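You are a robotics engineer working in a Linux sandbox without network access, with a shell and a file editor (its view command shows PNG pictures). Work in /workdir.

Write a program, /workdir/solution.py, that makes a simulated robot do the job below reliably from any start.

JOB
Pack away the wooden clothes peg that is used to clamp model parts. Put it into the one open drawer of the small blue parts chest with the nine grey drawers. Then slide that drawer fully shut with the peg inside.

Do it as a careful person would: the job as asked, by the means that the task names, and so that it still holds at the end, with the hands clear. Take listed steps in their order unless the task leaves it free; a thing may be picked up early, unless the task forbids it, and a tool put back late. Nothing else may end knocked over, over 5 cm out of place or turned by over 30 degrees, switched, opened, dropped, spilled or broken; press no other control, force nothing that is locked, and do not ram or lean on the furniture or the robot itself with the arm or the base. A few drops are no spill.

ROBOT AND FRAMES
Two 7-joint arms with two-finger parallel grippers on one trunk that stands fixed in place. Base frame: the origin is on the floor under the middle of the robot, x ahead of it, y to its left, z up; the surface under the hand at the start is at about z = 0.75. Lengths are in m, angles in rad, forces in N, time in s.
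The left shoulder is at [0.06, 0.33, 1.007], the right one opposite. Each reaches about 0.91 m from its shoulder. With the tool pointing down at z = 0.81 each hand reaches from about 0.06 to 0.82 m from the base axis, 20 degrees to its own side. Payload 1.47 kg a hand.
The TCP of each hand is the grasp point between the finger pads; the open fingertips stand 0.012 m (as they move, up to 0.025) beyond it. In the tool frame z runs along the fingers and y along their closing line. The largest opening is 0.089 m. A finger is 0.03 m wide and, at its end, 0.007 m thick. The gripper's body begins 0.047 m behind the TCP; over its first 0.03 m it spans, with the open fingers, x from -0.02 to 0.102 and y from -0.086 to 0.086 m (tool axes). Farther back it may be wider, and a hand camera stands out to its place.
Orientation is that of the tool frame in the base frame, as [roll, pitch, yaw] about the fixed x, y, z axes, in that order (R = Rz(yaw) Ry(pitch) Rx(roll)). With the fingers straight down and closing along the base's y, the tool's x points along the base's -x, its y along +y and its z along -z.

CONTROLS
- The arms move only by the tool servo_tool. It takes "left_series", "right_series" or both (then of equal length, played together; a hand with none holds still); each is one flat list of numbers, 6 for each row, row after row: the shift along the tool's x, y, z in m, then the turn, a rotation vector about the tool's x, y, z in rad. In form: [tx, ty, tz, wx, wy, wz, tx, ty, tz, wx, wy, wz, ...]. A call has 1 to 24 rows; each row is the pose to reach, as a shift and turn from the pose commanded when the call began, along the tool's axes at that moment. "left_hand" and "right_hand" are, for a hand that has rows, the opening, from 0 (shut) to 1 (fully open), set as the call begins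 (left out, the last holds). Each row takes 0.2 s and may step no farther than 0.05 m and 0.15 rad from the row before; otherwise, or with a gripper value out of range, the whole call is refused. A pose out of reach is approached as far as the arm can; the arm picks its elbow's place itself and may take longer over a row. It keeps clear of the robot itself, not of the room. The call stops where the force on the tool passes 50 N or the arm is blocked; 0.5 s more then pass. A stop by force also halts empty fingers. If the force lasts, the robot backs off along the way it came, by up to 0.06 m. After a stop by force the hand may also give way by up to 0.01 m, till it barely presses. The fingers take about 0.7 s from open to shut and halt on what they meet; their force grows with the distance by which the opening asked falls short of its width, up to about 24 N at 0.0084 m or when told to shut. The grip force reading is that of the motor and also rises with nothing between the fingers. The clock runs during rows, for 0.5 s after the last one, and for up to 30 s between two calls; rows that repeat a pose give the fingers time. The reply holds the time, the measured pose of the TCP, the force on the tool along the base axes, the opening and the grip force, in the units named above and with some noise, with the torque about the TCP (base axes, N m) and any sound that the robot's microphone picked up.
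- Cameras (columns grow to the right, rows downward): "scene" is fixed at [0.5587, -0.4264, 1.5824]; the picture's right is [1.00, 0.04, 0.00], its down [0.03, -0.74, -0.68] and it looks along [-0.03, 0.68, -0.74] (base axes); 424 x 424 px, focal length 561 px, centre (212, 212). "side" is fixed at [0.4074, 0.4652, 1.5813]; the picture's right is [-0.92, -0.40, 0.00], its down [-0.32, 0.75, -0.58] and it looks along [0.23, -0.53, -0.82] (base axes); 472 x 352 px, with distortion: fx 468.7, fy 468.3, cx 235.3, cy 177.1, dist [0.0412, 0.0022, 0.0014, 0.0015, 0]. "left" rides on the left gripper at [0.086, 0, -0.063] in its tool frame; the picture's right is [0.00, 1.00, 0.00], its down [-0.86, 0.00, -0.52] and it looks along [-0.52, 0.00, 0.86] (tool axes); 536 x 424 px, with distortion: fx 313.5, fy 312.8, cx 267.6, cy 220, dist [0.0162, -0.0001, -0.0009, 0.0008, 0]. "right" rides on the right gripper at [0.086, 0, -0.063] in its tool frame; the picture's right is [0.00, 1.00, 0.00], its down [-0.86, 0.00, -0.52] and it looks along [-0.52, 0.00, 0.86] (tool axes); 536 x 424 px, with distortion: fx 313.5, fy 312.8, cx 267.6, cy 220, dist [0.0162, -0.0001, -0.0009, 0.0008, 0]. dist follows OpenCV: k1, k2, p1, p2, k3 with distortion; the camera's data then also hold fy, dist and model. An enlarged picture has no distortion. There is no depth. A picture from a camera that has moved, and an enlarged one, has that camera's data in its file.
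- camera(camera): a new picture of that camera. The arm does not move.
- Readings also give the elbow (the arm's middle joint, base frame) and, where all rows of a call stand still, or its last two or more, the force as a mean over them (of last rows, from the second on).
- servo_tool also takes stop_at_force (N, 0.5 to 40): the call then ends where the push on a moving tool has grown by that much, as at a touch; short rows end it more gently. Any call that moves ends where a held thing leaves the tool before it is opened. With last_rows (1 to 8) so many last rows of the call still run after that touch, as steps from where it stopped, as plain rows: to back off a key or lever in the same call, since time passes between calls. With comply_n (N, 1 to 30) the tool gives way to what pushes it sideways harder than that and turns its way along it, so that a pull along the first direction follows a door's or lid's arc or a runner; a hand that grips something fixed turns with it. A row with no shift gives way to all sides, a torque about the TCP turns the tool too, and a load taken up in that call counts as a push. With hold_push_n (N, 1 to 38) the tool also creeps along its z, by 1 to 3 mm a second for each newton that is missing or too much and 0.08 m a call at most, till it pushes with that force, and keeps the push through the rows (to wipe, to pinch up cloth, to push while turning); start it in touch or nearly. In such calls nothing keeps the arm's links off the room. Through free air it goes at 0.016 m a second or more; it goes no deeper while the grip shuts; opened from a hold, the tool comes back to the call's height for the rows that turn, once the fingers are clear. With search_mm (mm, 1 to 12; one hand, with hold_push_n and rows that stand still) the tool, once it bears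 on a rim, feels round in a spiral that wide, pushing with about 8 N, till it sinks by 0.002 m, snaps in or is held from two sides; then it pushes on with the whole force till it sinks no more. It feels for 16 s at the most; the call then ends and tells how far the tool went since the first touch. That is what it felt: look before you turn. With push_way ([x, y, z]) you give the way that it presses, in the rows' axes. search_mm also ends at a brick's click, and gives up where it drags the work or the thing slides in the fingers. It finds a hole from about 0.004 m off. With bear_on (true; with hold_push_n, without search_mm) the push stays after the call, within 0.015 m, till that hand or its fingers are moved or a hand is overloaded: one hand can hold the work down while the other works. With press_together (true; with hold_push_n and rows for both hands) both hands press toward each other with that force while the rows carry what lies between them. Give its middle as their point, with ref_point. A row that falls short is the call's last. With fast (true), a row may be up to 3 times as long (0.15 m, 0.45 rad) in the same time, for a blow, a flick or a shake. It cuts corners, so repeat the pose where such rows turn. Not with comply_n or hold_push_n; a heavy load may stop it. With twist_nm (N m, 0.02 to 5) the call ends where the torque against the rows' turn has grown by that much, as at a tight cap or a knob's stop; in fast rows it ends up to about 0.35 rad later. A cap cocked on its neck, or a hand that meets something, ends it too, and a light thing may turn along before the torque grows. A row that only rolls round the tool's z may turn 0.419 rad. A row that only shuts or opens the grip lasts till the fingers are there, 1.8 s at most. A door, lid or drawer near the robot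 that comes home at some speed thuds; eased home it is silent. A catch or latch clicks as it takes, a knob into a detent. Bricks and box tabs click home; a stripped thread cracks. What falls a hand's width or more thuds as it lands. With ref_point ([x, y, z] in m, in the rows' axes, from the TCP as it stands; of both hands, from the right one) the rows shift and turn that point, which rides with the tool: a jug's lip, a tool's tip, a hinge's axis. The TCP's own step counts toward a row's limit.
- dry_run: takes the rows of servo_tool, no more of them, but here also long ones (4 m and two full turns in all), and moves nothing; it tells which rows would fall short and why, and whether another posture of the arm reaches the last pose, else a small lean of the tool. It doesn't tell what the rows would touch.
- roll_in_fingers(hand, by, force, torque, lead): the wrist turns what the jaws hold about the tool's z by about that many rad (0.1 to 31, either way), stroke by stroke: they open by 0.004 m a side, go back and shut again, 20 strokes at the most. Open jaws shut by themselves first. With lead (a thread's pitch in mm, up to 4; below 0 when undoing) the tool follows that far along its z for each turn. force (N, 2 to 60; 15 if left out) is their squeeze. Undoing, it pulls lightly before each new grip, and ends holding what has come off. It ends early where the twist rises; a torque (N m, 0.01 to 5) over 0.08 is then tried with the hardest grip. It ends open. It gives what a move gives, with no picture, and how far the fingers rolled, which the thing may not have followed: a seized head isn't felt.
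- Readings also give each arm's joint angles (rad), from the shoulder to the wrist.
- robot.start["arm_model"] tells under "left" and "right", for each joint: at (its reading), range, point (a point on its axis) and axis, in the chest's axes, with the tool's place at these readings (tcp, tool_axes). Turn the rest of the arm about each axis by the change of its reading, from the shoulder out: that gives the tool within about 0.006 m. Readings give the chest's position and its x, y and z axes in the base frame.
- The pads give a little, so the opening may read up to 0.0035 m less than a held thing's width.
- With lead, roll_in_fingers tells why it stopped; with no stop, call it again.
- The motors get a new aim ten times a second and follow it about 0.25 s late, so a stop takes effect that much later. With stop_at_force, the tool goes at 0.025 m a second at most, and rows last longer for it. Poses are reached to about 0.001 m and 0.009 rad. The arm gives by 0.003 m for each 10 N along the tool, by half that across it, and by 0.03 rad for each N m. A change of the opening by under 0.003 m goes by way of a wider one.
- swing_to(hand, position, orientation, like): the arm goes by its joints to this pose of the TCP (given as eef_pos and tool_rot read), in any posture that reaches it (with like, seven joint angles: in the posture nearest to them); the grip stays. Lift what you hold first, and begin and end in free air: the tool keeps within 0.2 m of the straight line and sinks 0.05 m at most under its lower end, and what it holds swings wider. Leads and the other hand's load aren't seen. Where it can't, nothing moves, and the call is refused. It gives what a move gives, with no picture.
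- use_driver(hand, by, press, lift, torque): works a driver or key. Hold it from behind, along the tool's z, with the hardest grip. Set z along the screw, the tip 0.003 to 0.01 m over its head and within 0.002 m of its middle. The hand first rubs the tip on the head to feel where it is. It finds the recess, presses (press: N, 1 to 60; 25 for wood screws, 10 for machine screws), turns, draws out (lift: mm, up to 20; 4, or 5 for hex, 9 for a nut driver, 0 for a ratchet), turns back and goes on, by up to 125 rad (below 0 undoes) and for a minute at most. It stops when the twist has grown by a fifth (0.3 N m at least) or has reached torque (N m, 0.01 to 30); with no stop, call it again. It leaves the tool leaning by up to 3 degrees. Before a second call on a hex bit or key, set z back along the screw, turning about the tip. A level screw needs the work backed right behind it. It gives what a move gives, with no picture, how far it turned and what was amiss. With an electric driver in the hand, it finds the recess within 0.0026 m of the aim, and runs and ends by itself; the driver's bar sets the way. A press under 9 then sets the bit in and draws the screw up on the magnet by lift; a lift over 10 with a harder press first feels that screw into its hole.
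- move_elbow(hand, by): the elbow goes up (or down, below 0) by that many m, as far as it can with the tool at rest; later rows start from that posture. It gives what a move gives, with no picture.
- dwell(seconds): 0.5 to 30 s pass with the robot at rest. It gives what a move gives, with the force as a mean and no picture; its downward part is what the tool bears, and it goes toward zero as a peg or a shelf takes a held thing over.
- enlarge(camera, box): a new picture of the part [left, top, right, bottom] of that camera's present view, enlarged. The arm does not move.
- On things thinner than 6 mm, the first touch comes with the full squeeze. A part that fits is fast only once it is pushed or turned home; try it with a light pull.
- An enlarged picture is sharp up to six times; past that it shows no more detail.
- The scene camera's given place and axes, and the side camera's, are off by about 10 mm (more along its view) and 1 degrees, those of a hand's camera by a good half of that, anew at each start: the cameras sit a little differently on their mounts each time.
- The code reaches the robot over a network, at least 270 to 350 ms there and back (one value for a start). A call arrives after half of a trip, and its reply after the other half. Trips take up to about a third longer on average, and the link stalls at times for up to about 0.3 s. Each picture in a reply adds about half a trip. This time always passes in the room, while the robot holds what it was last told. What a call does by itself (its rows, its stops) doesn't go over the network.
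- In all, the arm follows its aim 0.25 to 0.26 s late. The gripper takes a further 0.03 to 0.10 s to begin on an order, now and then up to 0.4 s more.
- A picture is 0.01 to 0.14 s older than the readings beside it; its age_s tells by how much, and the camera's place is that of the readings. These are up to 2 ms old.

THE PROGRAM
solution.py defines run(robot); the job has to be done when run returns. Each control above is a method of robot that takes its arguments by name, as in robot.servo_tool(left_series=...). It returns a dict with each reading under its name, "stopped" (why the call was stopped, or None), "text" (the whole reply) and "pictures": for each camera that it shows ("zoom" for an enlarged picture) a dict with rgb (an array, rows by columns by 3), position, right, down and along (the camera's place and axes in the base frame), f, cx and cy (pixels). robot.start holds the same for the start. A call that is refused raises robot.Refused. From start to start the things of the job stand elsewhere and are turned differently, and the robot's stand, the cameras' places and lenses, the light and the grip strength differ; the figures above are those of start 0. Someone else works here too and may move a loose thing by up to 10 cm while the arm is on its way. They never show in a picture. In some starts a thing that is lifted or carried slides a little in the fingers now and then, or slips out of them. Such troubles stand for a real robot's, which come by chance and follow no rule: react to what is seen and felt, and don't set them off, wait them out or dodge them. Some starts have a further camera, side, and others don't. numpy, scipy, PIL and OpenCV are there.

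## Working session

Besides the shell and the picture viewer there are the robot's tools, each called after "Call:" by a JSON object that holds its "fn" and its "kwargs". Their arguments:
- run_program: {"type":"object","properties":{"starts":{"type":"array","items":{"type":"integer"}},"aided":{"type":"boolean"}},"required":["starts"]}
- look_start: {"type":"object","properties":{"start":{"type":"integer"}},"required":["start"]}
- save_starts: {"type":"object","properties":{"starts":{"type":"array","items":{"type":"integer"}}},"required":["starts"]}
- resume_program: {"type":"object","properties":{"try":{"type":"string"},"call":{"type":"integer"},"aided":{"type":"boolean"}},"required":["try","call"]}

Start 0 reads:
clock: 0.0
left_eef_pos: [0.3586, 0.1576, 1.1212]
left_tool_rot: [-3.141, 0.0, 3.141]
left_contact_force: [0.0, -1.1, -0.4]
left_wrist_torque: [0.0, -0.01, -0.01]
left_grip_width: 0.0888
left_finger_force: 0.0
left_joint angles: [1.208, -0.51, -0.489, 2.009, -0.23, 1.592, -2.372]
left_elbow: [0.0447, 0.4382, 1.2871]
right_eef_pos: [0.3741, -0.1162, 1.1252]
right_tool_rot: [-3.141, 0.0, -3.142]
right_contact_force: [0.4, 0.4, -1.3]
right_wrist_torque: [0.0, 0.01, 0.01]
right_grip_width: 0.0887
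right_finger_force: 0.1
right_joint angles: [0.935, -0.328, -0.269, 1.904, -0.086, 1.553, -2.459]
right_elbow: [0.0454, -0.3767, 1.2996]
chest position: [0.0, -0.0001, 1.0069]
chest axes: [[1.0, 0.0, 0.0], [0.0, 1.0, 0.0], [0.0, 0.0, 1.0]]
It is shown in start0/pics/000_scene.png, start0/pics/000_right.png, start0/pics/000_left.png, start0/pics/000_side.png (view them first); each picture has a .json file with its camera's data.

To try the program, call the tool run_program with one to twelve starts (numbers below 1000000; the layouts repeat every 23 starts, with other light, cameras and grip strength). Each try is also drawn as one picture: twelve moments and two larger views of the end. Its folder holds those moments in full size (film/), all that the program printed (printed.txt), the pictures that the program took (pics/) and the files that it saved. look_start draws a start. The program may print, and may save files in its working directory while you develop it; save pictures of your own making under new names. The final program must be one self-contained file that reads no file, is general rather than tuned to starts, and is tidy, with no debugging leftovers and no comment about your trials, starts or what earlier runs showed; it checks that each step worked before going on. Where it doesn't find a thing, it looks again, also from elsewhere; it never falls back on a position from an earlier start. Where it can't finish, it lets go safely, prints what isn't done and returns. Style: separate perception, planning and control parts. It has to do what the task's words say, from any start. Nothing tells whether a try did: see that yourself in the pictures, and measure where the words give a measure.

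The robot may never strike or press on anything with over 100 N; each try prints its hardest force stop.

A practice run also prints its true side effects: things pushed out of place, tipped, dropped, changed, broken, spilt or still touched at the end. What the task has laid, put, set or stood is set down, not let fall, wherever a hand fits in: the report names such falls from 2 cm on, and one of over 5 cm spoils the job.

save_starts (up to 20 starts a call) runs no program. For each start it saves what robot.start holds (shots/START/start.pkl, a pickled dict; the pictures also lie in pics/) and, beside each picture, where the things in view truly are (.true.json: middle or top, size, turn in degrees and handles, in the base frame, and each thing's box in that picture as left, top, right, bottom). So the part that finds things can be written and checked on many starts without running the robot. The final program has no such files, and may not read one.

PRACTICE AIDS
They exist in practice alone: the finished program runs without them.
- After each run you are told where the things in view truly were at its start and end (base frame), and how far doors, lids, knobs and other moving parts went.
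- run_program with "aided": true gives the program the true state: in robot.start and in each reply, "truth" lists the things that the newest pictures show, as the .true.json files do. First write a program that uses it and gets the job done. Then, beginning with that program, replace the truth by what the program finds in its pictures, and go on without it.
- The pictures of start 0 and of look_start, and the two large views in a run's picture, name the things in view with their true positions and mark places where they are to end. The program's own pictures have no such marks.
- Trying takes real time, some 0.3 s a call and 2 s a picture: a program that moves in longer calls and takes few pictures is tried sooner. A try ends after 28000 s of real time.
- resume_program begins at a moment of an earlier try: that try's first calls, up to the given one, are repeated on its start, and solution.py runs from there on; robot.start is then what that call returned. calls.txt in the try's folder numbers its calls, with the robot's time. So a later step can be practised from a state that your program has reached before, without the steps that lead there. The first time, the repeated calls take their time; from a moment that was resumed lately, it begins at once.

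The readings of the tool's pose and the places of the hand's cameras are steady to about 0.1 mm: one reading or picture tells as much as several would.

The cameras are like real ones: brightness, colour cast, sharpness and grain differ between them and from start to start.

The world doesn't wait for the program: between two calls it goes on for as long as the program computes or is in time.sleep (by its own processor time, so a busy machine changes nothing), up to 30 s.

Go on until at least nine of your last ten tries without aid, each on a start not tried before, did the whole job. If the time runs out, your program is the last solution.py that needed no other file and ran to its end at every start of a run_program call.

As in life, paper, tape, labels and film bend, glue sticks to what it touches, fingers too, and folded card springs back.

```bash
cd /workdir; ls -laR . | head -50; cat start0/pics/*.json; nproc; python3 -c "import sys; print(sys.version)"; pip list 2>/dev/null
```

```text
.:
total 16
drwxr-xr-x  4 agent agent 4096 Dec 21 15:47 .
drwxr-xr-x 22 root  root  4096 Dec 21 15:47 ..
drwxr-xr-x  2 agent agent 4096 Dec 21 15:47 pics
drwxr-xr-x  3 agent agent 4096 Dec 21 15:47 start0

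./pics:
total 8
drwxr-xr-x 2 agent agent 4096 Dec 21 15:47 .
drwxr-xr-x 4 agent agent 4096 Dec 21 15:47 ..

./start0:
total 12
drwxr-xr-x 3 agent agent 4096 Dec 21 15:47 .
drwxr-xr-x 4 agent agent 4096 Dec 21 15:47 ..
drwxr-xr-x 2 agent agent 4096 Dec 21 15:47 pics

./start0/pics:
total 1048
drwxr-xr-x 2 agent agent   4096 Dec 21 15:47 .
drwxr-xr-x 3 agent agent   4096 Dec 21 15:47 ..
-rw-r--r-- 1 agent agent    275 Jan  1  1970 000_left.json
-rw-r--r-- 1 agent agent 287311 Jan  1  1970 000_left.png
-rw-r--r-- 1 agent agent    277 Jan  1  1970 000_right.json
-rw-r--r-- 1 agent agent 290876 Jan  1  1970 000_right.png
-rw-r--r-- 1 agent agent    197 Jan  1  1970 000_scene.json
-rw-r--r-- 1 agent agent 219344 Jan  1  1970 000_scene.png
-rw-r--r-- 1 agent agent    276 Jan  1  1970 000_side.json
-rw-r--r-- 1 agent agent 239455 Jan  1  1970 000_side.png
{"position": [0.272, 0.1576, 1.1847], "right": [0.0008, 1.0, -0.0002], "down": [0.8562, -0.0006, 0.5166], "along": [0.5166, -0.0007, -0.8562], "f": 313.5, "cx": 267.6, "cy": 220.0, "fy": 312.8, "dist": [0.0162, -0.0001, -0.0009, 0.0008, 0], "model": "radial", "age_s": 0.027}{"position": [0.2865, -0.1158, 1.1882], "right": [0.0009, 1.0, -0.0003], "down": [0.8562, -0.0006, 0.5166], "along": [0.5166, -0.0007, -0.8562], "f": 313.5, "cx": 267.6, "cy": 220.0, "fy": 312.8, "dist": [0.0162, -0.0001, -0.0009, 0.0008, 0], "model": "radial", "age_s": 0.021}{"position": [0.5587, -0.4264, 1.5824], "right": [0.9991, 0.0429, 0.0], "down": [0.0316, -0.7365, -0.6757], "along": [-0.029, 0.6751, -0.7372], "f": 561.3, "cx": 212.0, "cy": 212.0, "age_s": 0.077}{"position": [0.4074, 0.4652, 1.5813], "right": [-0.9175, -0.3977, 0.0], "down": [-0.3243, 0.7481, -0.5789], "along": [0.2303, -0.5311, -0.8154], "f": 468.7, "cx": 235.3, "cy": 177.1, "fy": 468.3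, "dist": [0.0412, 0.0022, 0.0014, 0.0015, 0], "model": "radial", "age_s": 0.053}2
3.13.15 (main, Aug  5 2026, 12:25:43) [GCC 15.3.0]
```

View /workdir/start0/pics/000_scene.png

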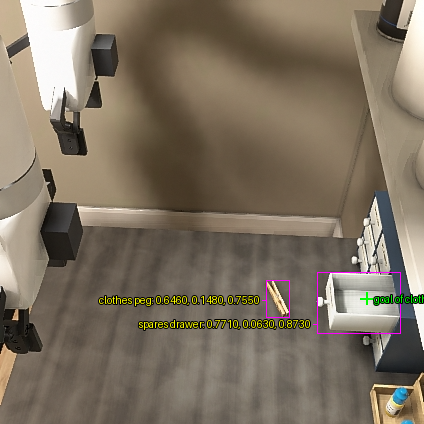

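View /workdir/start0/pics/000_right.png

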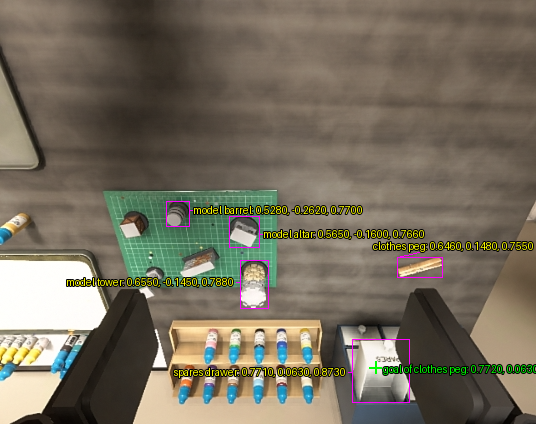

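View /workdir/start0/pics/000_left.png

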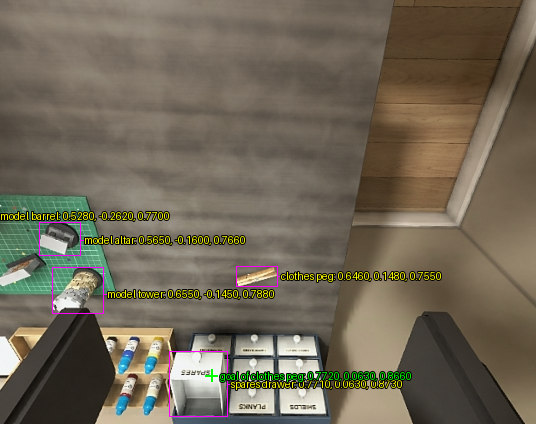

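View /workdir/start0/pics/000_side.png

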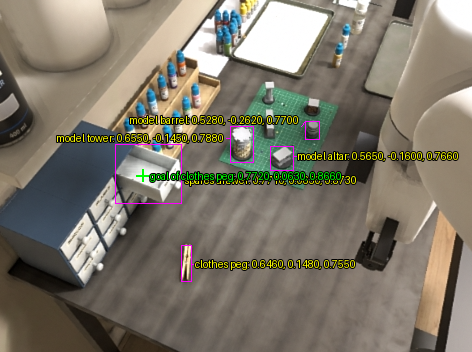

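Call:
{"fn": "save_starts", "kwargs": {"starts": [0,1,2,3,4,5,6,7,8,9,10,11,12,13,14,15,16,17,18,19]}}

```text
shots/0: start.pkl, pics/000_scene.true.json, pics/000_right.true.json, pics/000_left.true.json, pics/000_side.true.json
shots/1: start.pkl, pics/000_scene.true.json, pics/000_right.true.json, pics/000_left.true.json, pics/000_side.true.json
shots/2: start.pkl, pics/000_scene.true.json, pics/000_right.true.json, pics/000_left.true.json, pics/000_side.true.json
shots/3: start.pkl, pics/000_scene.true.json, pics/000_right.true.json, pics/000_left.true.json, pics/000_side.true.json
shots/4: start.pkl, pics/000_scene.true.json, pics/000_right.true.json, pics/000_left.true.json, pics/000_side.true.json
shots/5: start.pkl, pics/000_scene.true.json, pics/000_right.true.json, pics/000_left.true.json, pics/000_side.true.json
shots/6: start.pkl, pics/000_scene.true.json, pics/000_right.true.json, pics/000_left.true.json, pics/000_side.true.json
shots/7: start.pkl, pics/000_scene.true.json, pics/000_right.true.json, pics/000_left.true.json, pics/000_side.true.json
shots/8: start.pkl, pics/000_scene.true.json, pics/000_right.true.json, pics/000_left.true.json, pics/000_side.true.json
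shots/9: start.pkl, pics/000_scene.true.json, pics/000_right.true.json, pics/000_left.true.json, pics/000_side.true.json
shots/10: start.pkl, pics/000_scene.true.json, pics/000_right.true.json, pics/000_left.true.json, pics/000_side.true.json
shots/11: start.pkl, pics/000_scene.true.json, pics/000_right.true.json, pics/000_left.true.json, pics/000_side.true.json
shots/12: start.pkl, pics/000_scene.true.json, pics/000_right.true.json, pics/000_left.true.json, pics/000_side.true.json
shots/13: start.pkl, pics/000_scene.true.json, pics/000_right.true.json, pics/000_left.true.json, pics/000_side.true.json
shots/14: start.pkl, pics/000_scene.true.json, pics/000_right.true.json, pics/000_left.true.json, pics/000_side.true.json
shots/15: start.pkl, pics/000_scene.true.json, pics/000_right.true.json, pics/000_left.true.json, pics/000_side.true.json
shots/16: start.pkl, pics/000_scene.true.json, pics/000_right.true.json, pics/000_left.true.json, pics/000_side.true.json
shots/17: start.pkl, pics/000_scene.true.json, pics/000_right.true.json, pics/000_left.true.json, pics/000_side.true.json
shots/18: start.pkl, pics/000_scene.true.json, pics/000_right.true.json, pics/000_left.true.json, pics/000_side.true.json
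shots/19: start.pkl, pics/000_scene.true.json, pics/000_right.true.json, pics/000_left.true.json, pics/000_side.true.json
```

```bash
cd /workdir; ls shots/0 shots/0/pics; for f in shots/0/pics/*.true.json; do echo $f; cat $f; echo; done; python3 -c "
import pickle
d=pickle.load(open('shots/0/start.pkl','rb'))
for k,v in d.items():
    if k=='pictures':
        for c,p in v.items(): print(c,{a:(b.shape if hasattr(b,'shape') and b.ndim==3 else b) for a,b in p.items()})
    else: print(k,repr(v))
"; python3 -c "import cv2,scipy,numpy,PIL;print(cv2.__version__,scipy.__version__,numpy.__version__,PIL.__version__)"; python3 -c "import matplotlib" ; python3 -c "import sklearn"; python3 -c "import torch"; which gcc g++; free -g
```

```text
shots/0:
pics
start.pkl

shots/0/pics:
000_left.json
000_left.png
000_left.true.json
000_right.json
000_right.png
000_right.true.json
000_scene.json
000_scene.png
000_scene.true.json
000_side.json
000_side.png
000_side.true.json
shots/0/pics/000_left.true.json
{"time_s": 0.0, "things": [{"name": "clothes peg", "centre": [0.646, 0.148, 0.755], "size": [0.072, 0.012, 0.01], "yaw": -68.0, "tilt": 0, "foot_top_z": [0.75, 0.76], "box": [236, 266, 277, 286]}, {"name": "spares drawer", "centre": [0.771, 0.063, 0.873], "handles": [[0.696, 0.063, 0.876]], "moves": "slides", "axis": [-1.0, 0.0, 0.0], "now": 0.09, "shut_open": [0.0, 0.09], "box": [169, 351, 227, 416]}, {"name": "model altar", "centre": [0.565, -0.16, 0.766], "size": [0.05, 0.05, 0.026], "yaw": -118.0, "tilt": 0, "foot_top_z": [0.753, 0.779], "box": [39, 222, 80, 255]}, {"name": "model barrel", "centre": [0.528, -0.262, 0.77], "size": [0.032, 0.032, 0.034], "yaw": -90.0, "tilt": 0, "foot_top_z": [0.753, 0.786], "box": [-15, 206, -2, 227]}, {"name": "model tower", "centre": [0.655, -0.145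, 0.788], "size": [0.05, 0.05, 0.07], "yaw": -90.0, "tilt": 0, "foot_top_z": [0.753, 0.822], "box": [52, 267, 103, 313]}]}
shots/0/pics/000_right.true.json
{"time_s": 0.0, "things": [{"name": "clothes peg", "centre": [0.646, 0.148, 0.755], "size": [0.072, 0.012, 0.01], "yaw": -68.0, "tilt": 0, "foot_top_z": [0.75, 0.76], "box": [397, 257, 442, 277]}, {"name": "spares drawer", "centre": [0.771, 0.063, 0.873], "handles": [[0.696, 0.063, 0.876]], "moves": "slides", "axis": [-1.0, 0.0, 0.0], "now": 0.09, "shut_open": [0.0, 0.09], "box": [352, 339, 409, 402]}, {"name": "model altar", "centre": [0.565, -0.16, 0.766], "size": [0.05, 0.05, 0.026], "yaw": -118.0, "tilt": 0, "foot_top_z": [0.753, 0.779], "box": [229, 216, 259, 247]}, {"name": "model barrel", "centre": [0.528, -0.262, 0.77], "size": [0.032, 0.032, 0.034], "yaw": -90.0, "tilt": 0, "foot_top_z": [0.753, 0.786], "box": [166, 201, 189, 226]}, {"name": "model tower", "centre": [0.655, -0.145, 0.788], "size": [0.05, 0.05, 0.07], "yaw": -90.0, "tilt": 0, "foot_top_z": [0.753, 0.822], "box": [240, 260, 268, 308]}]}
shots/0/pics/000_scene.true.json
{"time_s": 0.0, "things": [{"name": "clothes peg", "centre": [0.646, 0.148, 0.755], "size": [0.072, 0.012, 0.01], "yaw": -68.0, "tilt": 0, "foot_top_z": [0.75, 0.76], "box": [266, 280, 289, 317]}, {"name": "spares drawer", "centre": [0.771, 0.063, 0.873], "handles": [[0.696, 0.063, 0.876]], "moves": "slides", "axis": [-1.0, 0.0, 0.0], "now": 0.09, "shut_open": [0.0, 0.09], "box": [317, 272, 400, 333]}, {"name": "model altar", "centre": [0.565, -0.16, 0.766], "size": [0.05, 0.05, 0.026], "yaw": -118.0, "tilt": 0, "foot_top_z": [0.753, 0.779]}, {"name": "model barrel", "centre": [0.528, -0.262, 0.77], "size": [0.032, 0.032, 0.034], "yaw": -90.0, "tilt": 0, "foot_top_z": [0.753, 0.786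]}, {"name": "model tower", "centre": [0.655, -0.145, 0.788], "size": [0.05, 0.05, 0.07], "yaw": -90.0, "tilt": 0, "foot_top_z": [0.753, 0.822]}]}
shots/0/pics/000_side.true.json
{"time_s": 0.0, "things": [{"name": "clothes peg", "centre": [0.646, 0.148, 0.755], "size": [0.072, 0.012, 0.01], "yaw": -68.0, "tilt": 0, "foot_top_z": [0.75, 0.76], "box": [181, 245, 191, 281]}, {"name": "spares drawer", "centre": [0.771, 0.063, 0.873], "handles": [[0.696, 0.063, 0.876]], "moves": "slides", "axis": [-1.0, 0.0, 0.0], "now": 0.09, "shut_open": [0.0, 0.09], "box": [115, 144, 181, 203]}, {"name": "model altar", "centre": [0.565, -0.16, 0.766], "size": [0.05, 0.05, 0.026], "yaw": -118.0, "tilt": 0, "foot_top_z": [0.753, 0.779], "box": [270, 146, 293, 170]}, {"name": "model barrel", "centre": [0.528, -0.262, 0.77], "size": [0.032, 0.032, 0.034], "yaw": -90.0, "tilt": 0, "foot_top_z": [0.753, 0.786], "box": [305, 121, 319, 139]}, {"name": "model tower", "centre": [0.655, -0.145, 0.788], "size": [0.05, 0.05, 0.07], "yaw": -90.0, "tilt": 0, "foot_top_z": [0.753, 0.822], "box": [230, 126, 253, 162]}]}
stopped None
text 'clock: 0.0\nleft_eef_pos: [0.3586, 0.1576, 1.1212]\nleft_tool_rot: [-3.141, 0.0, 3.141]\nleft_contact_force: [0.0, -1.1, -0.4]\nleft_wrist_torque: [0.0, -0.01, -0.01]\nleft_grip_width: 0.0888\nleft_finger_force: 0.0\nleft_joint angles: [1.208, -0.51, -0.489, 2.009, -0.23, 1.592, -2.372]\nleft_elbow: [0.0447, 0.4382, 1.2871]\nright_eef_pos: [0.3741, -0.1162, 1.1252]\nright_tool_rot: [-3.141, 0.0, -3.142]\nright_contact_force: [0.4, 0.4, -1.3]\nright_wrist_torque: [0.0, 0.01, 0.01]\nright_grip_width: 0.0887\nright_finger_force: 0.1\nright_joint angles: [0.935, -0.328, -0.269, 1.904, -0.086, 1.553, -2.459]\nright_elbow: [0.0454, -0.3767, 1.2996]\nchest position: [0.0, -0.0001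, 1.0069]\nchest axes: [[1.0, 0.0, 0.0], [0.0, 1.0, 0.0], [0.0, 0.0, 1.0]]'
clock 0.0
left_eef_pos [0.3586, 0.1576, 1.1212]
left_tool_rot [-3.141, 0.0, 3.141]
left_contact_force [0.0, -1.1, -0.4]
left_wrist_torque [0.0, -0.01, -0.01]
left_grip_width 0.0888
left_finger_force 0.0
left_joint angles [1.208, -0.51, -0.489, 2.009, -0.23, 1.592, -2.372]
left_elbow [0.0447, 0.4382, 1.2871]
right_eef_pos [0.3741, -0.1162, 1.1252]
right_tool_rot [-3.141, 0.0, -3.142]
right_contact_force [0.4, 0.4, -1.3]
right_wrist_torque [0.0, 0.01, 0.01]
right_grip_width 0.0887
right_finger_force 0.1
right_joint angles [0.935, -0.328, -0.269, 1.904, -0.086, 1.553, -2.459]
right_elbow [0.0454, -0.3767, 1.2996]
chest position [0.0, -0.0001, 1.0069]
chest axes [[1.0, 0.0, 0.0], [0.0, 1.0, 0.0], [0.0, 0.0, 1.0]]
scene {'position': array([ 0.5587, -0.4264,  1.5824]), 'right': array([0.9991, 0.0429, 0.    ]), 'down': array([ 0.0316, -0.7365, -0.6757]), 'along': array([-0.029 ,  0.6751, -0.7372]), 'f': 561.3, 'cx': 212.0, 'cy': 212.0, 'age_s': 0.077, 'rgb': (424, 424, 3)}
right {'position': array([ 0.2865, -0.1158,  1.1882]), 'right': array([ 9.e-04,  1.e+00, -3.e-04]), 'down': array([ 8.562e-01, -6.000e-04,  5.166e-01]), 'along': array([ 5.166e-01, -7.000e-04, -8.562e-01]), 'f': 313.5, 'cx': 267.6, 'cy': 220.0, 'fy': 312.8, 'dist': array([ 0.0162, -0.0001, -0.0009,  0.0008,  0.    ]), 'model': 'radial', 'age_s': 0.021, 'rgb': (424, 536, 3)}
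left {'position': array([0.272 , 0.1576, 1.1847]), 'right': array([ 8.e-04,  1.e+00, -2.e-04]), 'down': array([ 8.562e-01, -6.000e-04,  5.166e-01]), 'along': array([ 5.166e-01, -7.000e-04, -8.562e-01]), 'f': 313.5, 'cx': 267.6, 'cy': 220.0, 'fy': 312.8, 'dist': array([ 0.0162, -0.0001, -0.0009,  0.0008,  0.    ]), 'model': 'radial', 'age_s': 0.027, 'rgb': (424, 536, 3)}
side {'position': array([0.4074, 0.4652, 1.5813]), 'right': array([-0.9175, -0.3977,  0.    ]), 'down': array([-0.3243,  0.7481, -0.5789]), 'along': array([ 0.2303, -0.5311, -0.8154]), 'f': 468.7, 'cx': 235.3, 'cy': 177.1, 'fy': 468.3, 'dist': array([0.0412, 0.0022, 0.0014, 0.0015, 0.    ]), 'model': 'radial', 'age_s': 0.053, 'rgb': (352, 472, 3)}
arm_model {'left': {'at': [1.20777, -0.51033, -0.48817, 2.008, -0.23108, 1.59209, -2.3726], 'range': [[-3.05433, 3.05433], [-2.02458, 2.05949], [-3.05433, 3.05433], [-0.05236, 3.15905], [-3.05433, 3.05433], [-1.65806, 3.10669], [-3.05433, 3.05433]], 'point': [[0.06, 0.33, 0.0], [0.06, 0.33, 0.0], [0.0092, 0.4638, 0.2557], [0.0466, 0.4347, 0.2783], [0.3038, 0.2105, 0.361], [0.3038, 0.2105, 0.361], [0.3585, 0.1576, 0.264]], 'axis': [[0.0, 0.0, -1.0], [0.9348, 0.3551, 0.0], [0.1735, -0.4566, -0.8726], [0.6803, 0.6962, -0.2291], [-0.7185, 0.6952, -0.0213], [0.6953, 0.7187, -0.0001], [0.0, 0.0, 1.0]], 'slides': [False, False, False, False, False, False, False], 'tcp': [0.3585, 0.1576, 0.1142], 'tool_axes': [[-1.0, -0.0001, 0.0], [-0.0001, 1.0, 0.0], [0.0, 0.0, -1.0]]}, 'right': {'at': [0.93585, -0.32742, -0.26948, 1.90468, -0.0857, 1.55334, -2.46004], 'range': [[-3.05433, 3.05433], [-2.02458, 2.05949], [-3.05433, 3.05433], [-0.05236, 3.15905], [-3.05433, 3.05433], [-1.65806, 3.10669], [-3.05433, 3.05433]], 'point': [[0.06, -0.33, 0.0], [0.06, -0.33, 0.0], [0.0041, -0.4059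, 0.2774], [0.0438, -0.3756, 0.2937], [0.3149, -0.1641, 0.3649], [0.3149, -0.1641, 0.3649], [0.3739, -0.1163, 0.2679]], 'axis': [[0.0, 0.0, 1.0], [-0.8051, 0.5932, 0.0], [-0.1908, -0.259, 0.9469], [-0.6266, 0.7747, 0.0856], [0.7765, 0.6299, -0.0174], [-0.63, 0.7766, 0.0], [0.0, 0.0, -1.0]], 'slides': [False, False, False, False, False, False, False], 'tcp': [0.3739, -0.1163, 0.1181], 'tool_axes': [[-1.0, 0.0, 0.0], [0.0, 1.0, 0.0], [0.0, 0.0, -1.0]]}}
4.12.0 1.16.1 2.3.5 12.3.0
               total        used        free      shared  buff/cache   available
Mem:               3           0           3           0           0           3
Swap:              0           0           0Traceback (most recent call last):
  File "<string>", line 1, in <module>
    import matplotlib
ModuleNotFoundError: No module named 'matplotlib'
Traceback (most recent call last):
  File "<string>", line 1, in <module>
    import sklearn
ModuleNotFoundError: No module named 'sklearn'
Traceback (most recent call last):
  File "<string>", line 1, in <module>
    import torch
ModuleNotFoundError: No module named 'torch'
which: no gcc in (/usr/local/sbin:/usr/local/bin:/usr/sbin:/usr/bin:/sbin:/bin)
which: no g++ in (/usr/local/sbin:/usr/local/bin:/usr/sbin:/usr/bin:/sbin:/bin)
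```

Call:
{"fn": "save_starts", "kwargs": {"starts": [20,21,22,23,24,25,26,27,28,29,30,31,32,33,34,35,36,37,38,39]}}

```text
shots/20: start.pkl, pics/000_scene.true.json, pics/000_right.true.json, pics/000_left.true.json, pics/000_side.true.json
shots/21: start.pkl, pics/000_scene.true.json, pics/000_right.true.json, pics/000_left.true.json, pics/000_side.true.json
shots/22: start.pkl, pics/000_scene.true.json, pics/000_right.true.json, pics/000_left.true.json, pics/000_side.true.json
shots/23: start.pkl, pics/000_scene.true.json, pics/000_right.true.json, pics/000_left.true.json, pics/000_side.true.json
shots/24: start.pkl, pics/000_scene.true.json, pics/000_right.true.json, pics/000_left.true.json, pics/000_side.true.json
shots/25: start.pkl, pics/000_scene.true.json, pics/000_right.true.json, pics/000_left.true.json, pics/000_side.true.json
shots/26: start.pkl, pics/000_scene.true.json, pics/000_right.true.json, pics/000_left.true.json, pics/000_side.true.json
shots/27: start.pkl, pics/000_scene.true.json, pics/000_right.true.json, pics/000_left.true.json, pics/000_side.true.json
shots/28: start.pkl, pics/000_scene.true.json, pics/000_right.true.json, pics/000_left.true.json, pics/000_side.true.json
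shots/29: start.pkl, pics/000_scene.true.json, pics/000_right.true.json, pics/000_left.true.json, pics/000_side.true.json
shots/30: start.pkl, pics/000_scene.true.json, pics/000_right.true.json, pics/000_left.true.json, pics/000_side.true.json
shots/31: start.pkl, pics/000_scene.true.json, pics/000_right.true.json, pics/000_left.true.json, pics/000_side.true.json
shots/32: start.pkl, pics/000_scene.true.json, pics/000_right.true.json, pics/000_left.true.json, pics/000_side.true.json
shots/33: start.pkl, pics/000_scene.true.json, pics/000_right.true.json, pics/000_left.true.json, pics/000_side.true.json
shots/34: start.pkl, pics/000_scene.true.json, pics/000_right.true.json, pics/000_left.true.json, pics/000_side.true.json
shots/35: start.pkl, pics/000_scene.true.json, pics/000_right.true.json, pics/000_left.true.json, pics/000_side.true.json
shots/36: start.pkl, pics/000_scene.true.json, pics/000_right.true.json, pics/000_left.true.json, pics/000_side.true.json
shots/37: start.pkl, pics/000_scene.true.json, pics/000_right.true.json, pics/000_left.true.json, pics/000_side.true.json
shots/38: start.pkl, pics/000_scene.true.json, pics/000_right.true.json, pics/000_left.true.json, pics/000_side.true.json
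shots/39: start.pkl, pics/000_scene.true.json, pics/000_right.true.json, pics/000_left.true.json, pics/000_side.true.json
```

```bash
cd /workdir; mkdir -p dev; cat > dev/summ.py <<'E'
import pickle,json,glob,os
import numpy as np
for s in sorted(int(x) for x in os.listdir('shots')):
    d=pickle.load(open(f'shots/{s}/start.pkl','rb'))
    T={}
    for f in glob.glob(f'shots/{s}/pics/*.true.json'):
        for t in json.load(open(f))['things']: T[t['name']]=t
    p=T.get('clothes peg'); dr=[t for n,t in T.items() if 'drawer' in n]
    print(s,list(d['pictures']),'peg',p and (p['centre'],p['yaw'],p['size']),[(t['name'],t['centre'],t['handles'],t['axis'],t['now']) for t in dr], d['left_eef_pos'],d['right_eef_pos'],d['chest position'], [n for n in T if 'drawer' not in n and 'peg' not in n])
E
python3 dev/summ.py
```

```text
0 ['scene', 'right', 'left', 'side'] peg ([0.646, 0.148, 0.755], -68.0, [0.072, 0.012, 0.01]) [('spares drawer', [0.771, 0.063, 0.873], [[0.696, 0.063, 0.876]], [-1.0, 0.0, 0.0], 0.09)] [0.3586, 0.1576, 1.1212] [0.3741, -0.1162, 1.1252] [0.0, -0.0001, 1.0069] ['model altar', 'model barrel', 'model tower']
1 ['scene', 'right', 'left', 'side'] peg ([0.542, -0.118, 0.755], -28.0, [0.072, 0.012, 0.01]) [('spares drawer', [0.771, 0.013, 0.873], [[0.696, 0.013, 0.876]], [-1.0, 0.0, 0.0], 0.09)] [0.3561, 0.163, 1.2145] [0.3622, -0.1487, 1.2215] [0.0001, 0.0, 1.0072] ['masking tape', 'kitchen roll']
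2 ['scene', 'right', 'left', 'side'] peg ([0.307, 0.1, 0.755], -50.0, [0.072, 0.012, 0.01]) [('spares drawer', [0.821, -0.037, 0.873], [[0.746, -0.037, 0.876]], [-1.0, 0.0, 0.0], 0.09)] [0.3449, 0.1851, 1.2126] [0.3475, -0.1802, 1.1643] [0.0001, -0.0, 1.0069] []
3 ['scene', 'right', 'left', 'side'] peg ([0.272, 0.14, 0.755], 38.0, [0.072, 0.012, 0.01]) [('spares drawer', [0.771, 0.063, 0.873], [[0.696, 0.063, 0.876]], [-1.0, 0.0, 0.0], 0.09)] [0.338, 0.1978, 1.1362] [0.3695, -0.1297, 1.1775] [0.0001, 0.0001, 1.0072] ['masking tape']
4 ['scene', 'right', 'left', 'side'] peg ([0.665, -0.003, 0.755], 66.0, [0.072, 0.012, 0.01]) [('spares drawer', [0.771, 0.013, 0.873], [[0.696, 0.013, 0.876]], [-1.0, 0.0, 0.0], 0.09)] [0.3611, 0.1507, 1.1789] [0.3753, -0.1121, 1.1589] [-0.0, -0.0001, 1.0069] ['spray can', 'kitchen roll', 'model altar']
5 ['scene', 'right', 'left', 'side'] peg ([0.282, 0.085, 0.755], -135.0, [0.072, 0.012, 0.01]) [('spares drawer', [0.771, 0.063, 0.873], [[0.696, 0.063, 0.876]], [-1.0, 0.0, 0.0], 0.09)] [0.3385, 0.1968, 1.1808] [0.3674, -0.1348, 1.1971] [0.0001, 0.0002, 1.0069] ['masking tape', 'spray can']
6 ['scene', 'right', 'left', 'side'] peg ([0.283, -0.092, 0.755], 119.0, [0.072, 0.012, 0.01]) [('spares drawer', [0.771, 0.013, 0.873], [[0.696, 0.013, 0.876]], [-1.0, 0.0, 0.0], 0.09)] [0.3601, 0.1538, 1.2129] [0.3513, -0.1737, 1.2089] [-0.0001, 0.0001, 1.007] ['spray can', 'masking tape', 'lid', 'kitchen roll']
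7 ['scene', 'right', 'left', 'side'] peg ([0.501, 0.062, 0.755], -106.0, [0.072, 0.012, 0.01]) [('spares drawer', [0.821, 0.013, 0.873], [[0.746, 0.013, 0.876]], [-1.0, 0.0, 0.0], 0.09)] [0.3636, 0.1451, 1.1134] [0.3511, -0.1732, 1.1319] [0.0002, 0.0001, 1.007] []
8 ['scene', 'right', 'left', 'side'] peg ([0.479, 0.08, 0.755], -93.0, [0.072, 0.012, 0.01]) [('spares drawer', [0.771, 0.013, 0.873], [[0.696, 0.013, 0.876]], [-1.0, 0.0, 0.0], 0.09)] [0.3393, 0.1954, 1.1474] [0.3761, -0.1083, 1.141] [-0.0001, -0.0, 1.0069] ['model altar', 'spray can']
9 ['scene', 'right', 'left', 'side'] peg ([0.677, -0.116, 0.755], 58.0, [0.072, 0.012, 0.01]) [('spares drawer', [0.821, 0.013, 0.873], [[0.746, 0.013, 0.876]], [-1.0, 0.0, 0.0], 0.09)] [0.358, 0.1585, 1.1526] [0.341, -0.1925, 1.2214] [-0.0, 0.0001, 1.0069] []
10 ['scene', 'right', 'left', 'side'] peg ([0.243, 0.079, 0.755], -119.0, [0.072, 0.012, 0.01]) [('spares drawer', [0.771, -0.037, 0.873], [[0.696, -0.037, 0.876]], [-1.0, 0.0, 0.0], 0.09)] [0.3594, 0.156, 1.1806] [0.3691, -0.1303, 1.1971] [-0.0003, -0.0, 1.007] ['spray can', 'kitchen roll', 'masking tape']
11 ['scene', 'right', 'left', 'side'] peg ([0.363, 0.031, 0.755], -86.0, [0.072, 0.012, 0.01]) [('spares drawer', [0.771, 0.013, 0.873], [[0.696, 0.013, 0.876]], [-1.0, 0.0, 0.0], 0.09)] [0.3575, 0.1599, 1.1805] [0.37, -0.1279, 1.1948] [0.0, -0.0001, 1.0069] ['spray can', 'masking tape', 'kitchen roll']
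12 ['scene', 'right', 'left', 'side'] peg ([0.393, 0.162, 0.755], -142.0, [0.072, 0.012, 0.01]) [('spares drawer', [0.771, 0.063, 0.873], [[0.696, 0.063, 0.876]], [-1.0, 0.0, 0.0], 0.09)] [0.3387, 0.1962, 1.2145] [0.3664, -0.1381, 1.1809] [0.0, 0.0, 1.007] ['masking tape', 'spray can']
13 ['scene', 'right', 'left', 'side'] peg ([0.447, -0.022, 0.755], -65.0, [0.072, 0.012, 0.01]) [('spares drawer', [0.771, 0.013, 0.873], [[0.696, 0.013, 0.876]], [-1.0, 0.0, 0.0], 0.09)] [0.3583, 0.1578, 1.1141] [0.369, -0.1306, 1.1527] [-0.0001, -0.0, 1.0071] ['masking tape', 'model altar', 'spray can']
14 ['scene', 'right', 'left', 'side'] peg ([0.394, -0.072, 0.755], 38.0, [0.072, 0.012, 0.01]) [('spares drawer', [0.771, 0.063, 0.873], [[0.696, 0.063, 0.876]], [-1.0, 0.0, 0.0], 0.09)] [0.3509, 0.1743, 1.2041] [0.3751, -0.1125, 1.1632] [-0.0001, 0.0001, 1.0068] ['masking tape', 'spray can', 'model altar', 'model barrel']
15 ['scene', 'right', 'left', 'side'] peg ([0.345, -0.066, 0.755], 98.0, [0.072, 0.012, 0.01]) [('spares drawer', [0.771, 0.013, 0.873], [[0.696, 0.013, 0.876]], [-1.0, 0.0, 0.0], 0.09)] [0.3724, 0.1217, 1.14] [0.3459, -0.1832, 1.1848] [-0.0001, -0.0, 1.007] ['spray can', 'masking tape']
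16 ['scene', 'right', 'left', 'side'] peg ([0.439, -0.094, 0.755], -55.0, [0.072, 0.012, 0.01]) [('spares drawer', [0.771, 0.013, 0.873], [[0.696, 0.013, 0.876]], [-1.0, 0.0, 0.0], 0.09)] [0.3522, 0.1715, 1.1722] [0.3596, -0.155, 1.2096] [0.0002, -0.0001, 1.0069] ['spray can', 'masking tape']
17 ['scene', 'right', 'left', 'side'] peg ([0.734, 0.127, 0.755], 46.0, [0.072, 0.012, 0.01]) [('spares drawer', [0.771, -0.037, 0.873], [[0.696, -0.037, 0.876]], [-1.0, 0.0, 0.0], 0.09)] [0.3649, 0.1422, 1.1681] [0.3574, -0.1607, 1.1693] [-0.0, 0.0001, 1.0068] ['spray can', 'masking tape']
18 ['scene', 'right', 'left', 'side'] peg ([0.58, -0.067, 0.755], 63.0, [0.072, 0.012, 0.01]) [('spares drawer', [0.771, 0.063, 0.873], [[0.696, 0.063, 0.876]], [-1.0, 0.0, 0.0], 0.09)] [0.3634, 0.1457, 1.1312] [0.3761, -0.1099, 1.2143] [-0.0002, -0.0001, 1.0069] ['masking tape', 'kitchen roll', 'spray can']
19 ['scene', 'right', 'left', 'side'] peg ([0.306, 0.07, 0.755], -139.0, [0.072, 0.012, 0.01]) [('spares drawer', [0.771, 0.013, 0.873], [[0.696, 0.013, 0.876]], [-1.0, 0.0, 0.0], 0.09)] [0.3432, 0.1889, 1.2035] [0.3736, -0.1175, 1.1851] [-0.0, 0.0001, 1.0069] ['masking tape', 'spray can', 'kitchen roll']
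20 ['scene', 'right', 'left', 'side'] peg ([0.429, 0.095, 0.755], 82.0, [0.072, 0.012, 0.01]) [('spares drawer', [0.771, 0.013, 0.873], [[0.696, 0.013, 0.876]], [-1.0, 0.0, 0.0], 0.09)] [0.3399, 0.1946, 1.1438] [0.3731, -0.1198, 1.1868] [-0.0001, 0.0002, 1.007] ['masking tape', 'kitchen roll', 'spray can']
21 ['scene', 'right', 'left', 'side'] peg ([0.663, 0.037, 0.755], 124.0, [0.072, 0.012, 0.01]) [('spares drawer', [0.771, -0.037, 0.873], [[0.696, -0.037, 0.876]], [-1.0, 0.0, 0.0], 0.09)] [0.3603, 0.1536, 1.1836] [0.3433, -0.188, 1.205] [-0.0002, 0.0001, 1.0069] []
22 ['scene', 'right', 'left', 'side'] peg ([0.359, 0.043, 0.755], -8.0, [0.072, 0.012, 0.01]) [('spares drawer', [0.771, 0.013, 0.873], [[0.696, 0.013, 0.876]], [-1.0, 0.0, 0.0], 0.09)] [0.3468, 0.1821, 1.1424] [0.3537, -0.1678, 1.1417] [-0.0, -0.0001, 1.007] ['model altar', 'model barrel', 'spray can']
23 ['scene', 'right', 'left', 'side'] peg ([0.646, 0.148, 0.755], -68.0, [0.072, 0.012, 0.01]) [('spares drawer', [0.771, 0.063, 0.873], [[0.696, 0.063, 0.876]], [-1.0, 0.0, 0.0], 0.09)] [0.3556, 0.1645, 1.1901] [0.3676, -0.1355, 1.1694] [0.0, 0.0001, 1.0071] ['masking tape', 'spray can', 'model barrel']
24 ['scene', 'right', 'left', 'side'] peg ([0.542, -0.118, 0.755], -28.0, [0.072, 0.012, 0.01]) [('spares drawer', [0.771, 0.013, 0.873], [[0.696, 0.013, 0.876]], [-1.0, 0.0, 0.0], 0.09)] [0.3741, 0.1145, 1.1708] [0.3665, -0.1386, 1.1877] [0.0001, 0.0, 1.007] ['spray can', 'masking tape', 'kitchen roll']
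25 ['scene', 'right', 'left', 'side'] peg ([0.307, 0.1, 0.755], -50.0, [0.072, 0.012, 0.01]) [('spares drawer', [0.821, -0.037, 0.873], [[0.746, -0.037, 0.876]], [-1.0, 0.0, 0.0], 0.09)] [0.3565, 0.1616, 1.1672] [0.4301, -0.2355, 1.1907] [0.0, -0.0002, 1.0069] ['masking tape', 'kitchen roll']
26 ['scene', 'right', 'left', 'side'] peg ([0.272, 0.14, 0.755], 38.0, [0.072, 0.012, 0.01]) [('spares drawer', [0.771, 0.063, 0.873], [[0.696, 0.063, 0.876]], [-1.0, 0.0, 0.0], 0.09)] [0.3332, 0.2057, 1.2026] [0.3745, -0.1148, 1.1625] [-0.0001, -0.0, 1.007] ['spray can', 'model altar', 'model barrel']
27 ['scene', 'right', 'left', 'side'] peg ([0.665, -0.003, 0.755], 66.0, [0.072, 0.012, 0.01]) [('spares drawer', [0.771, 0.013, 0.873], [[0.696, 0.013, 0.876]], [-1.0, 0.0, 0.0], 0.09)] [0.3418, 0.1913, 1.2129] [0.3497, -0.1757, 1.1787] [-0.0, 0.0002, 1.0071] ['spray can', 'masking tape']
28 ['scene', 'right', 'left', 'side'] peg ([0.282, 0.085, 0.755], -135.0, [0.072, 0.012, 0.01]) [('spares drawer', [0.771, 0.063, 0.873], [[0.696, 0.063, 0.876]], [-1.0, 0.0, 0.0], 0.09)] [0.3585, 0.1574, 1.1314] [0.365, -0.1421, 1.2146] [0.0, -0.0001, 1.007] ['masking tape', 'spray can']
29 ['scene', 'right', 'left', 'side'] peg ([0.283, -0.092, 0.755], 119.0, [0.072, 0.012, 0.01]) [('spares drawer', [0.771, 0.013, 0.873], [[0.696, 0.013, 0.876]], [-1.0, 0.0, 0.0], 0.09)] [0.3575, 0.1599, 1.1724] [0.3457, -0.1836, 1.1169] [0.0001, -0.0001, 1.0071] ['model barrel', 'model altar', 'spray can']
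30 ['scene', 'right', 'left', 'side'] peg ([0.501, 0.062, 0.755], -106.0, [0.072, 0.012, 0.01]) [('spares drawer', [0.821, 0.013, 0.873], [[0.746, 0.013, 0.876]], [-1.0, 0.0, 0.0], 0.09)] [0.3448, 0.1857, 1.1962] [0.3736, -0.1176, 1.1198] [-0.0, -0.0001, 1.007] ['model altar']
31 ['scene', 'right', 'left', 'side'] peg ([0.479, 0.08, 0.755], -93.0, [0.072, 0.012, 0.01]) [('spares drawer', [0.771, 0.013, 0.873], [[0.696, 0.013, 0.876]], [-1.0, 0.0, 0.0], 0.09)] [0.3678, 0.1345, 1.1469] [0.3662, -0.139, 1.2082] [0.0001, -0.0, 1.0071] ['spray can', 'kitchen roll']
32 ['scene', 'right', 'left', 'side'] peg ([0.677, -0.116, 0.755], 58.0, [0.072, 0.012, 0.01]) [('spares drawer', [0.821, 0.013, 0.873], [[0.746, 0.013, 0.876]], [-1.0, 0.0, 0.0], 0.09)] [0.3539, 0.1677, 1.2116] [0.3683, -0.1333, 1.1948] [-0.0001, -0.0, 1.007] []
33 ['scene', 'right', 'left', 'side'] peg ([0.243, 0.079, 0.755], -119.0, [0.072, 0.012, 0.01]) [('spares drawer', [0.771, -0.037, 0.873], [[0.696, -0.037, 0.876]], [-1.0, 0.0, 0.0], 0.09)] [0.3746, 0.1139, 1.1835] [0.3646, -0.1431, 1.1825] [-0.0, -0.0001, 1.0069] ['spray can', 'kitchen roll', 'masking tape']
34 ['scene', 'right', 'left', 'side'] peg ([0.363, 0.031, 0.755], -86.0, [0.072, 0.012, 0.01]) [('spares drawer', [0.771, 0.013, 0.873], [[0.696, 0.013, 0.876]], [-1.0, 0.0, 0.0], 0.09)] [0.3392, 0.1959, 1.2199] [0.3603, -0.1538, 1.1154] [0.0001, 0.0, 1.007] ['model altar', 'model barrel', 'spray can', 'model tower', 'masking tape']
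35 ['scene', 'right', 'left', 'side'] peg ([0.393, 0.162, 0.755], -142.0, [0.072, 0.012, 0.01]) [('spares drawer', [0.771, 0.063, 0.873], [[0.696, 0.063, 0.876]], [-1.0, 0.0, 0.0], 0.09)] [0.337, 0.1998, 1.1721] [0.3673, -0.1361, 1.1142] [-0.0, 0.0, 1.007] ['model barrel', 'model altar', 'masking tape', 'model tower', 'work mat', 'model crate', 'model wall', 'spray can']
36 ['scene', 'right', 'left', 'side'] peg ([0.447, -0.022, 0.755], -65.0, [0.072, 0.012, 0.01]) [('spares drawer', [0.771, 0.013, 0.873], [[0.696, 0.013, 0.876]], [-1.0, 0.0, 0.0], 0.09)] [0.349, 0.1775, 1.1525] [0.348, -0.1794, 1.182] [-0.0001, -0.0001, 1.007] ['spray can', 'masking tape']
37 ['scene', 'right', 'left', 'side'] peg ([0.394, -0.072, 0.755], 38.0, [0.072, 0.012, 0.01]) [('spares drawer', [0.771, 0.063, 0.873], [[0.696, 0.063, 0.876]], [-1.0, 0.0, 0.0], 0.09)] [0.3494, 0.1767, 1.1799] [0.3753, -0.1123, 1.169] [0.0001, 0.0, 1.007] ['masking tape', 'spray can']
38 ['scene', 'right', 'left', 'side'] peg ([0.345, -0.066, 0.755], 98.0, [0.072, 0.012, 0.01]) [('spares drawer', [0.771, 0.013, 0.873], [[0.696, 0.013, 0.876]], [-1.0, 0.0, 0.0], 0.09)] [0.3516, 0.1721, 1.1175] [0.3431, -0.1887, 1.2199] [0.0, -0.0001, 1.0071] ['masking tape', 'spray can']
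39 ['scene', 'right', 'left', 'side'] peg ([0.439, -0.094, 0.755], -55.0, [0.072, 0.012, 0.01]) [('spares drawer', [0.771, 0.013, 0.873], [[0.696, 0.013, 0.876]], [-1.0, 0.0, 0.0], 0.09)] [0.3666, 0.1375, 1.1871] [0.3559, -0.163, 1.2192] [0.0001, 0.0003, 1.0067] ['spray can', 'masking tape', 'kitchen roll']
```

```bash
cd /workdir; cat > dev/mont.py <<'E'
import pickle,sys,cv2,numpy as np
def mont(ims,cols,w=None,h=None):
    w=w or max(i.shape[1] for i in ims); h=h or max(i.shape[0] for i in ims)
    rows=(len(ims)+cols-1)//cols
    out=np.zeros((rows*h,cols*w,3),np.uint8)
    for k,i in enumerate(ims):
        s=min(w/i.shape[1],h/i.shape[0])
        if s!=1: i=cv2.resize(i,None,fx=s,fy=s,interpolation=cv2.INTER_AREA if s<1 else cv2.INTER_CUBIC)[:h,:w]
        out[k//cols*h:k//cols*h+i.shape[0],k%cols*w:k%cols*w+i.shape[1]]=i
    return out
def lab(im,t):
    im=np.ascontiguousarray(im).copy(); cv2.putText(im,str(t),(5,20),0,0.6,(255,255,0),2); return im
def save(p,im): cv2.imwrite(p,im[:,:,::-1])
if __name__=='__main__':
    cam=sys.argv[1]; ss=range(int(sys.argv[2]),int(sys.argv[3]))
    ims=[lab(pickle.load(open(f'shots/{s}/start.pkl','rb'))['pictures'][cam]['rgb'],s) for s in ss]
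    save(f'dev/m_{cam}.png',mont(ims,4,480,380))
E
python3 dev/mont.py scene 0 12; python3 dev/mont.py left 0 12; python3 dev/mont.py side 0 12
```

```text
(no output)
```

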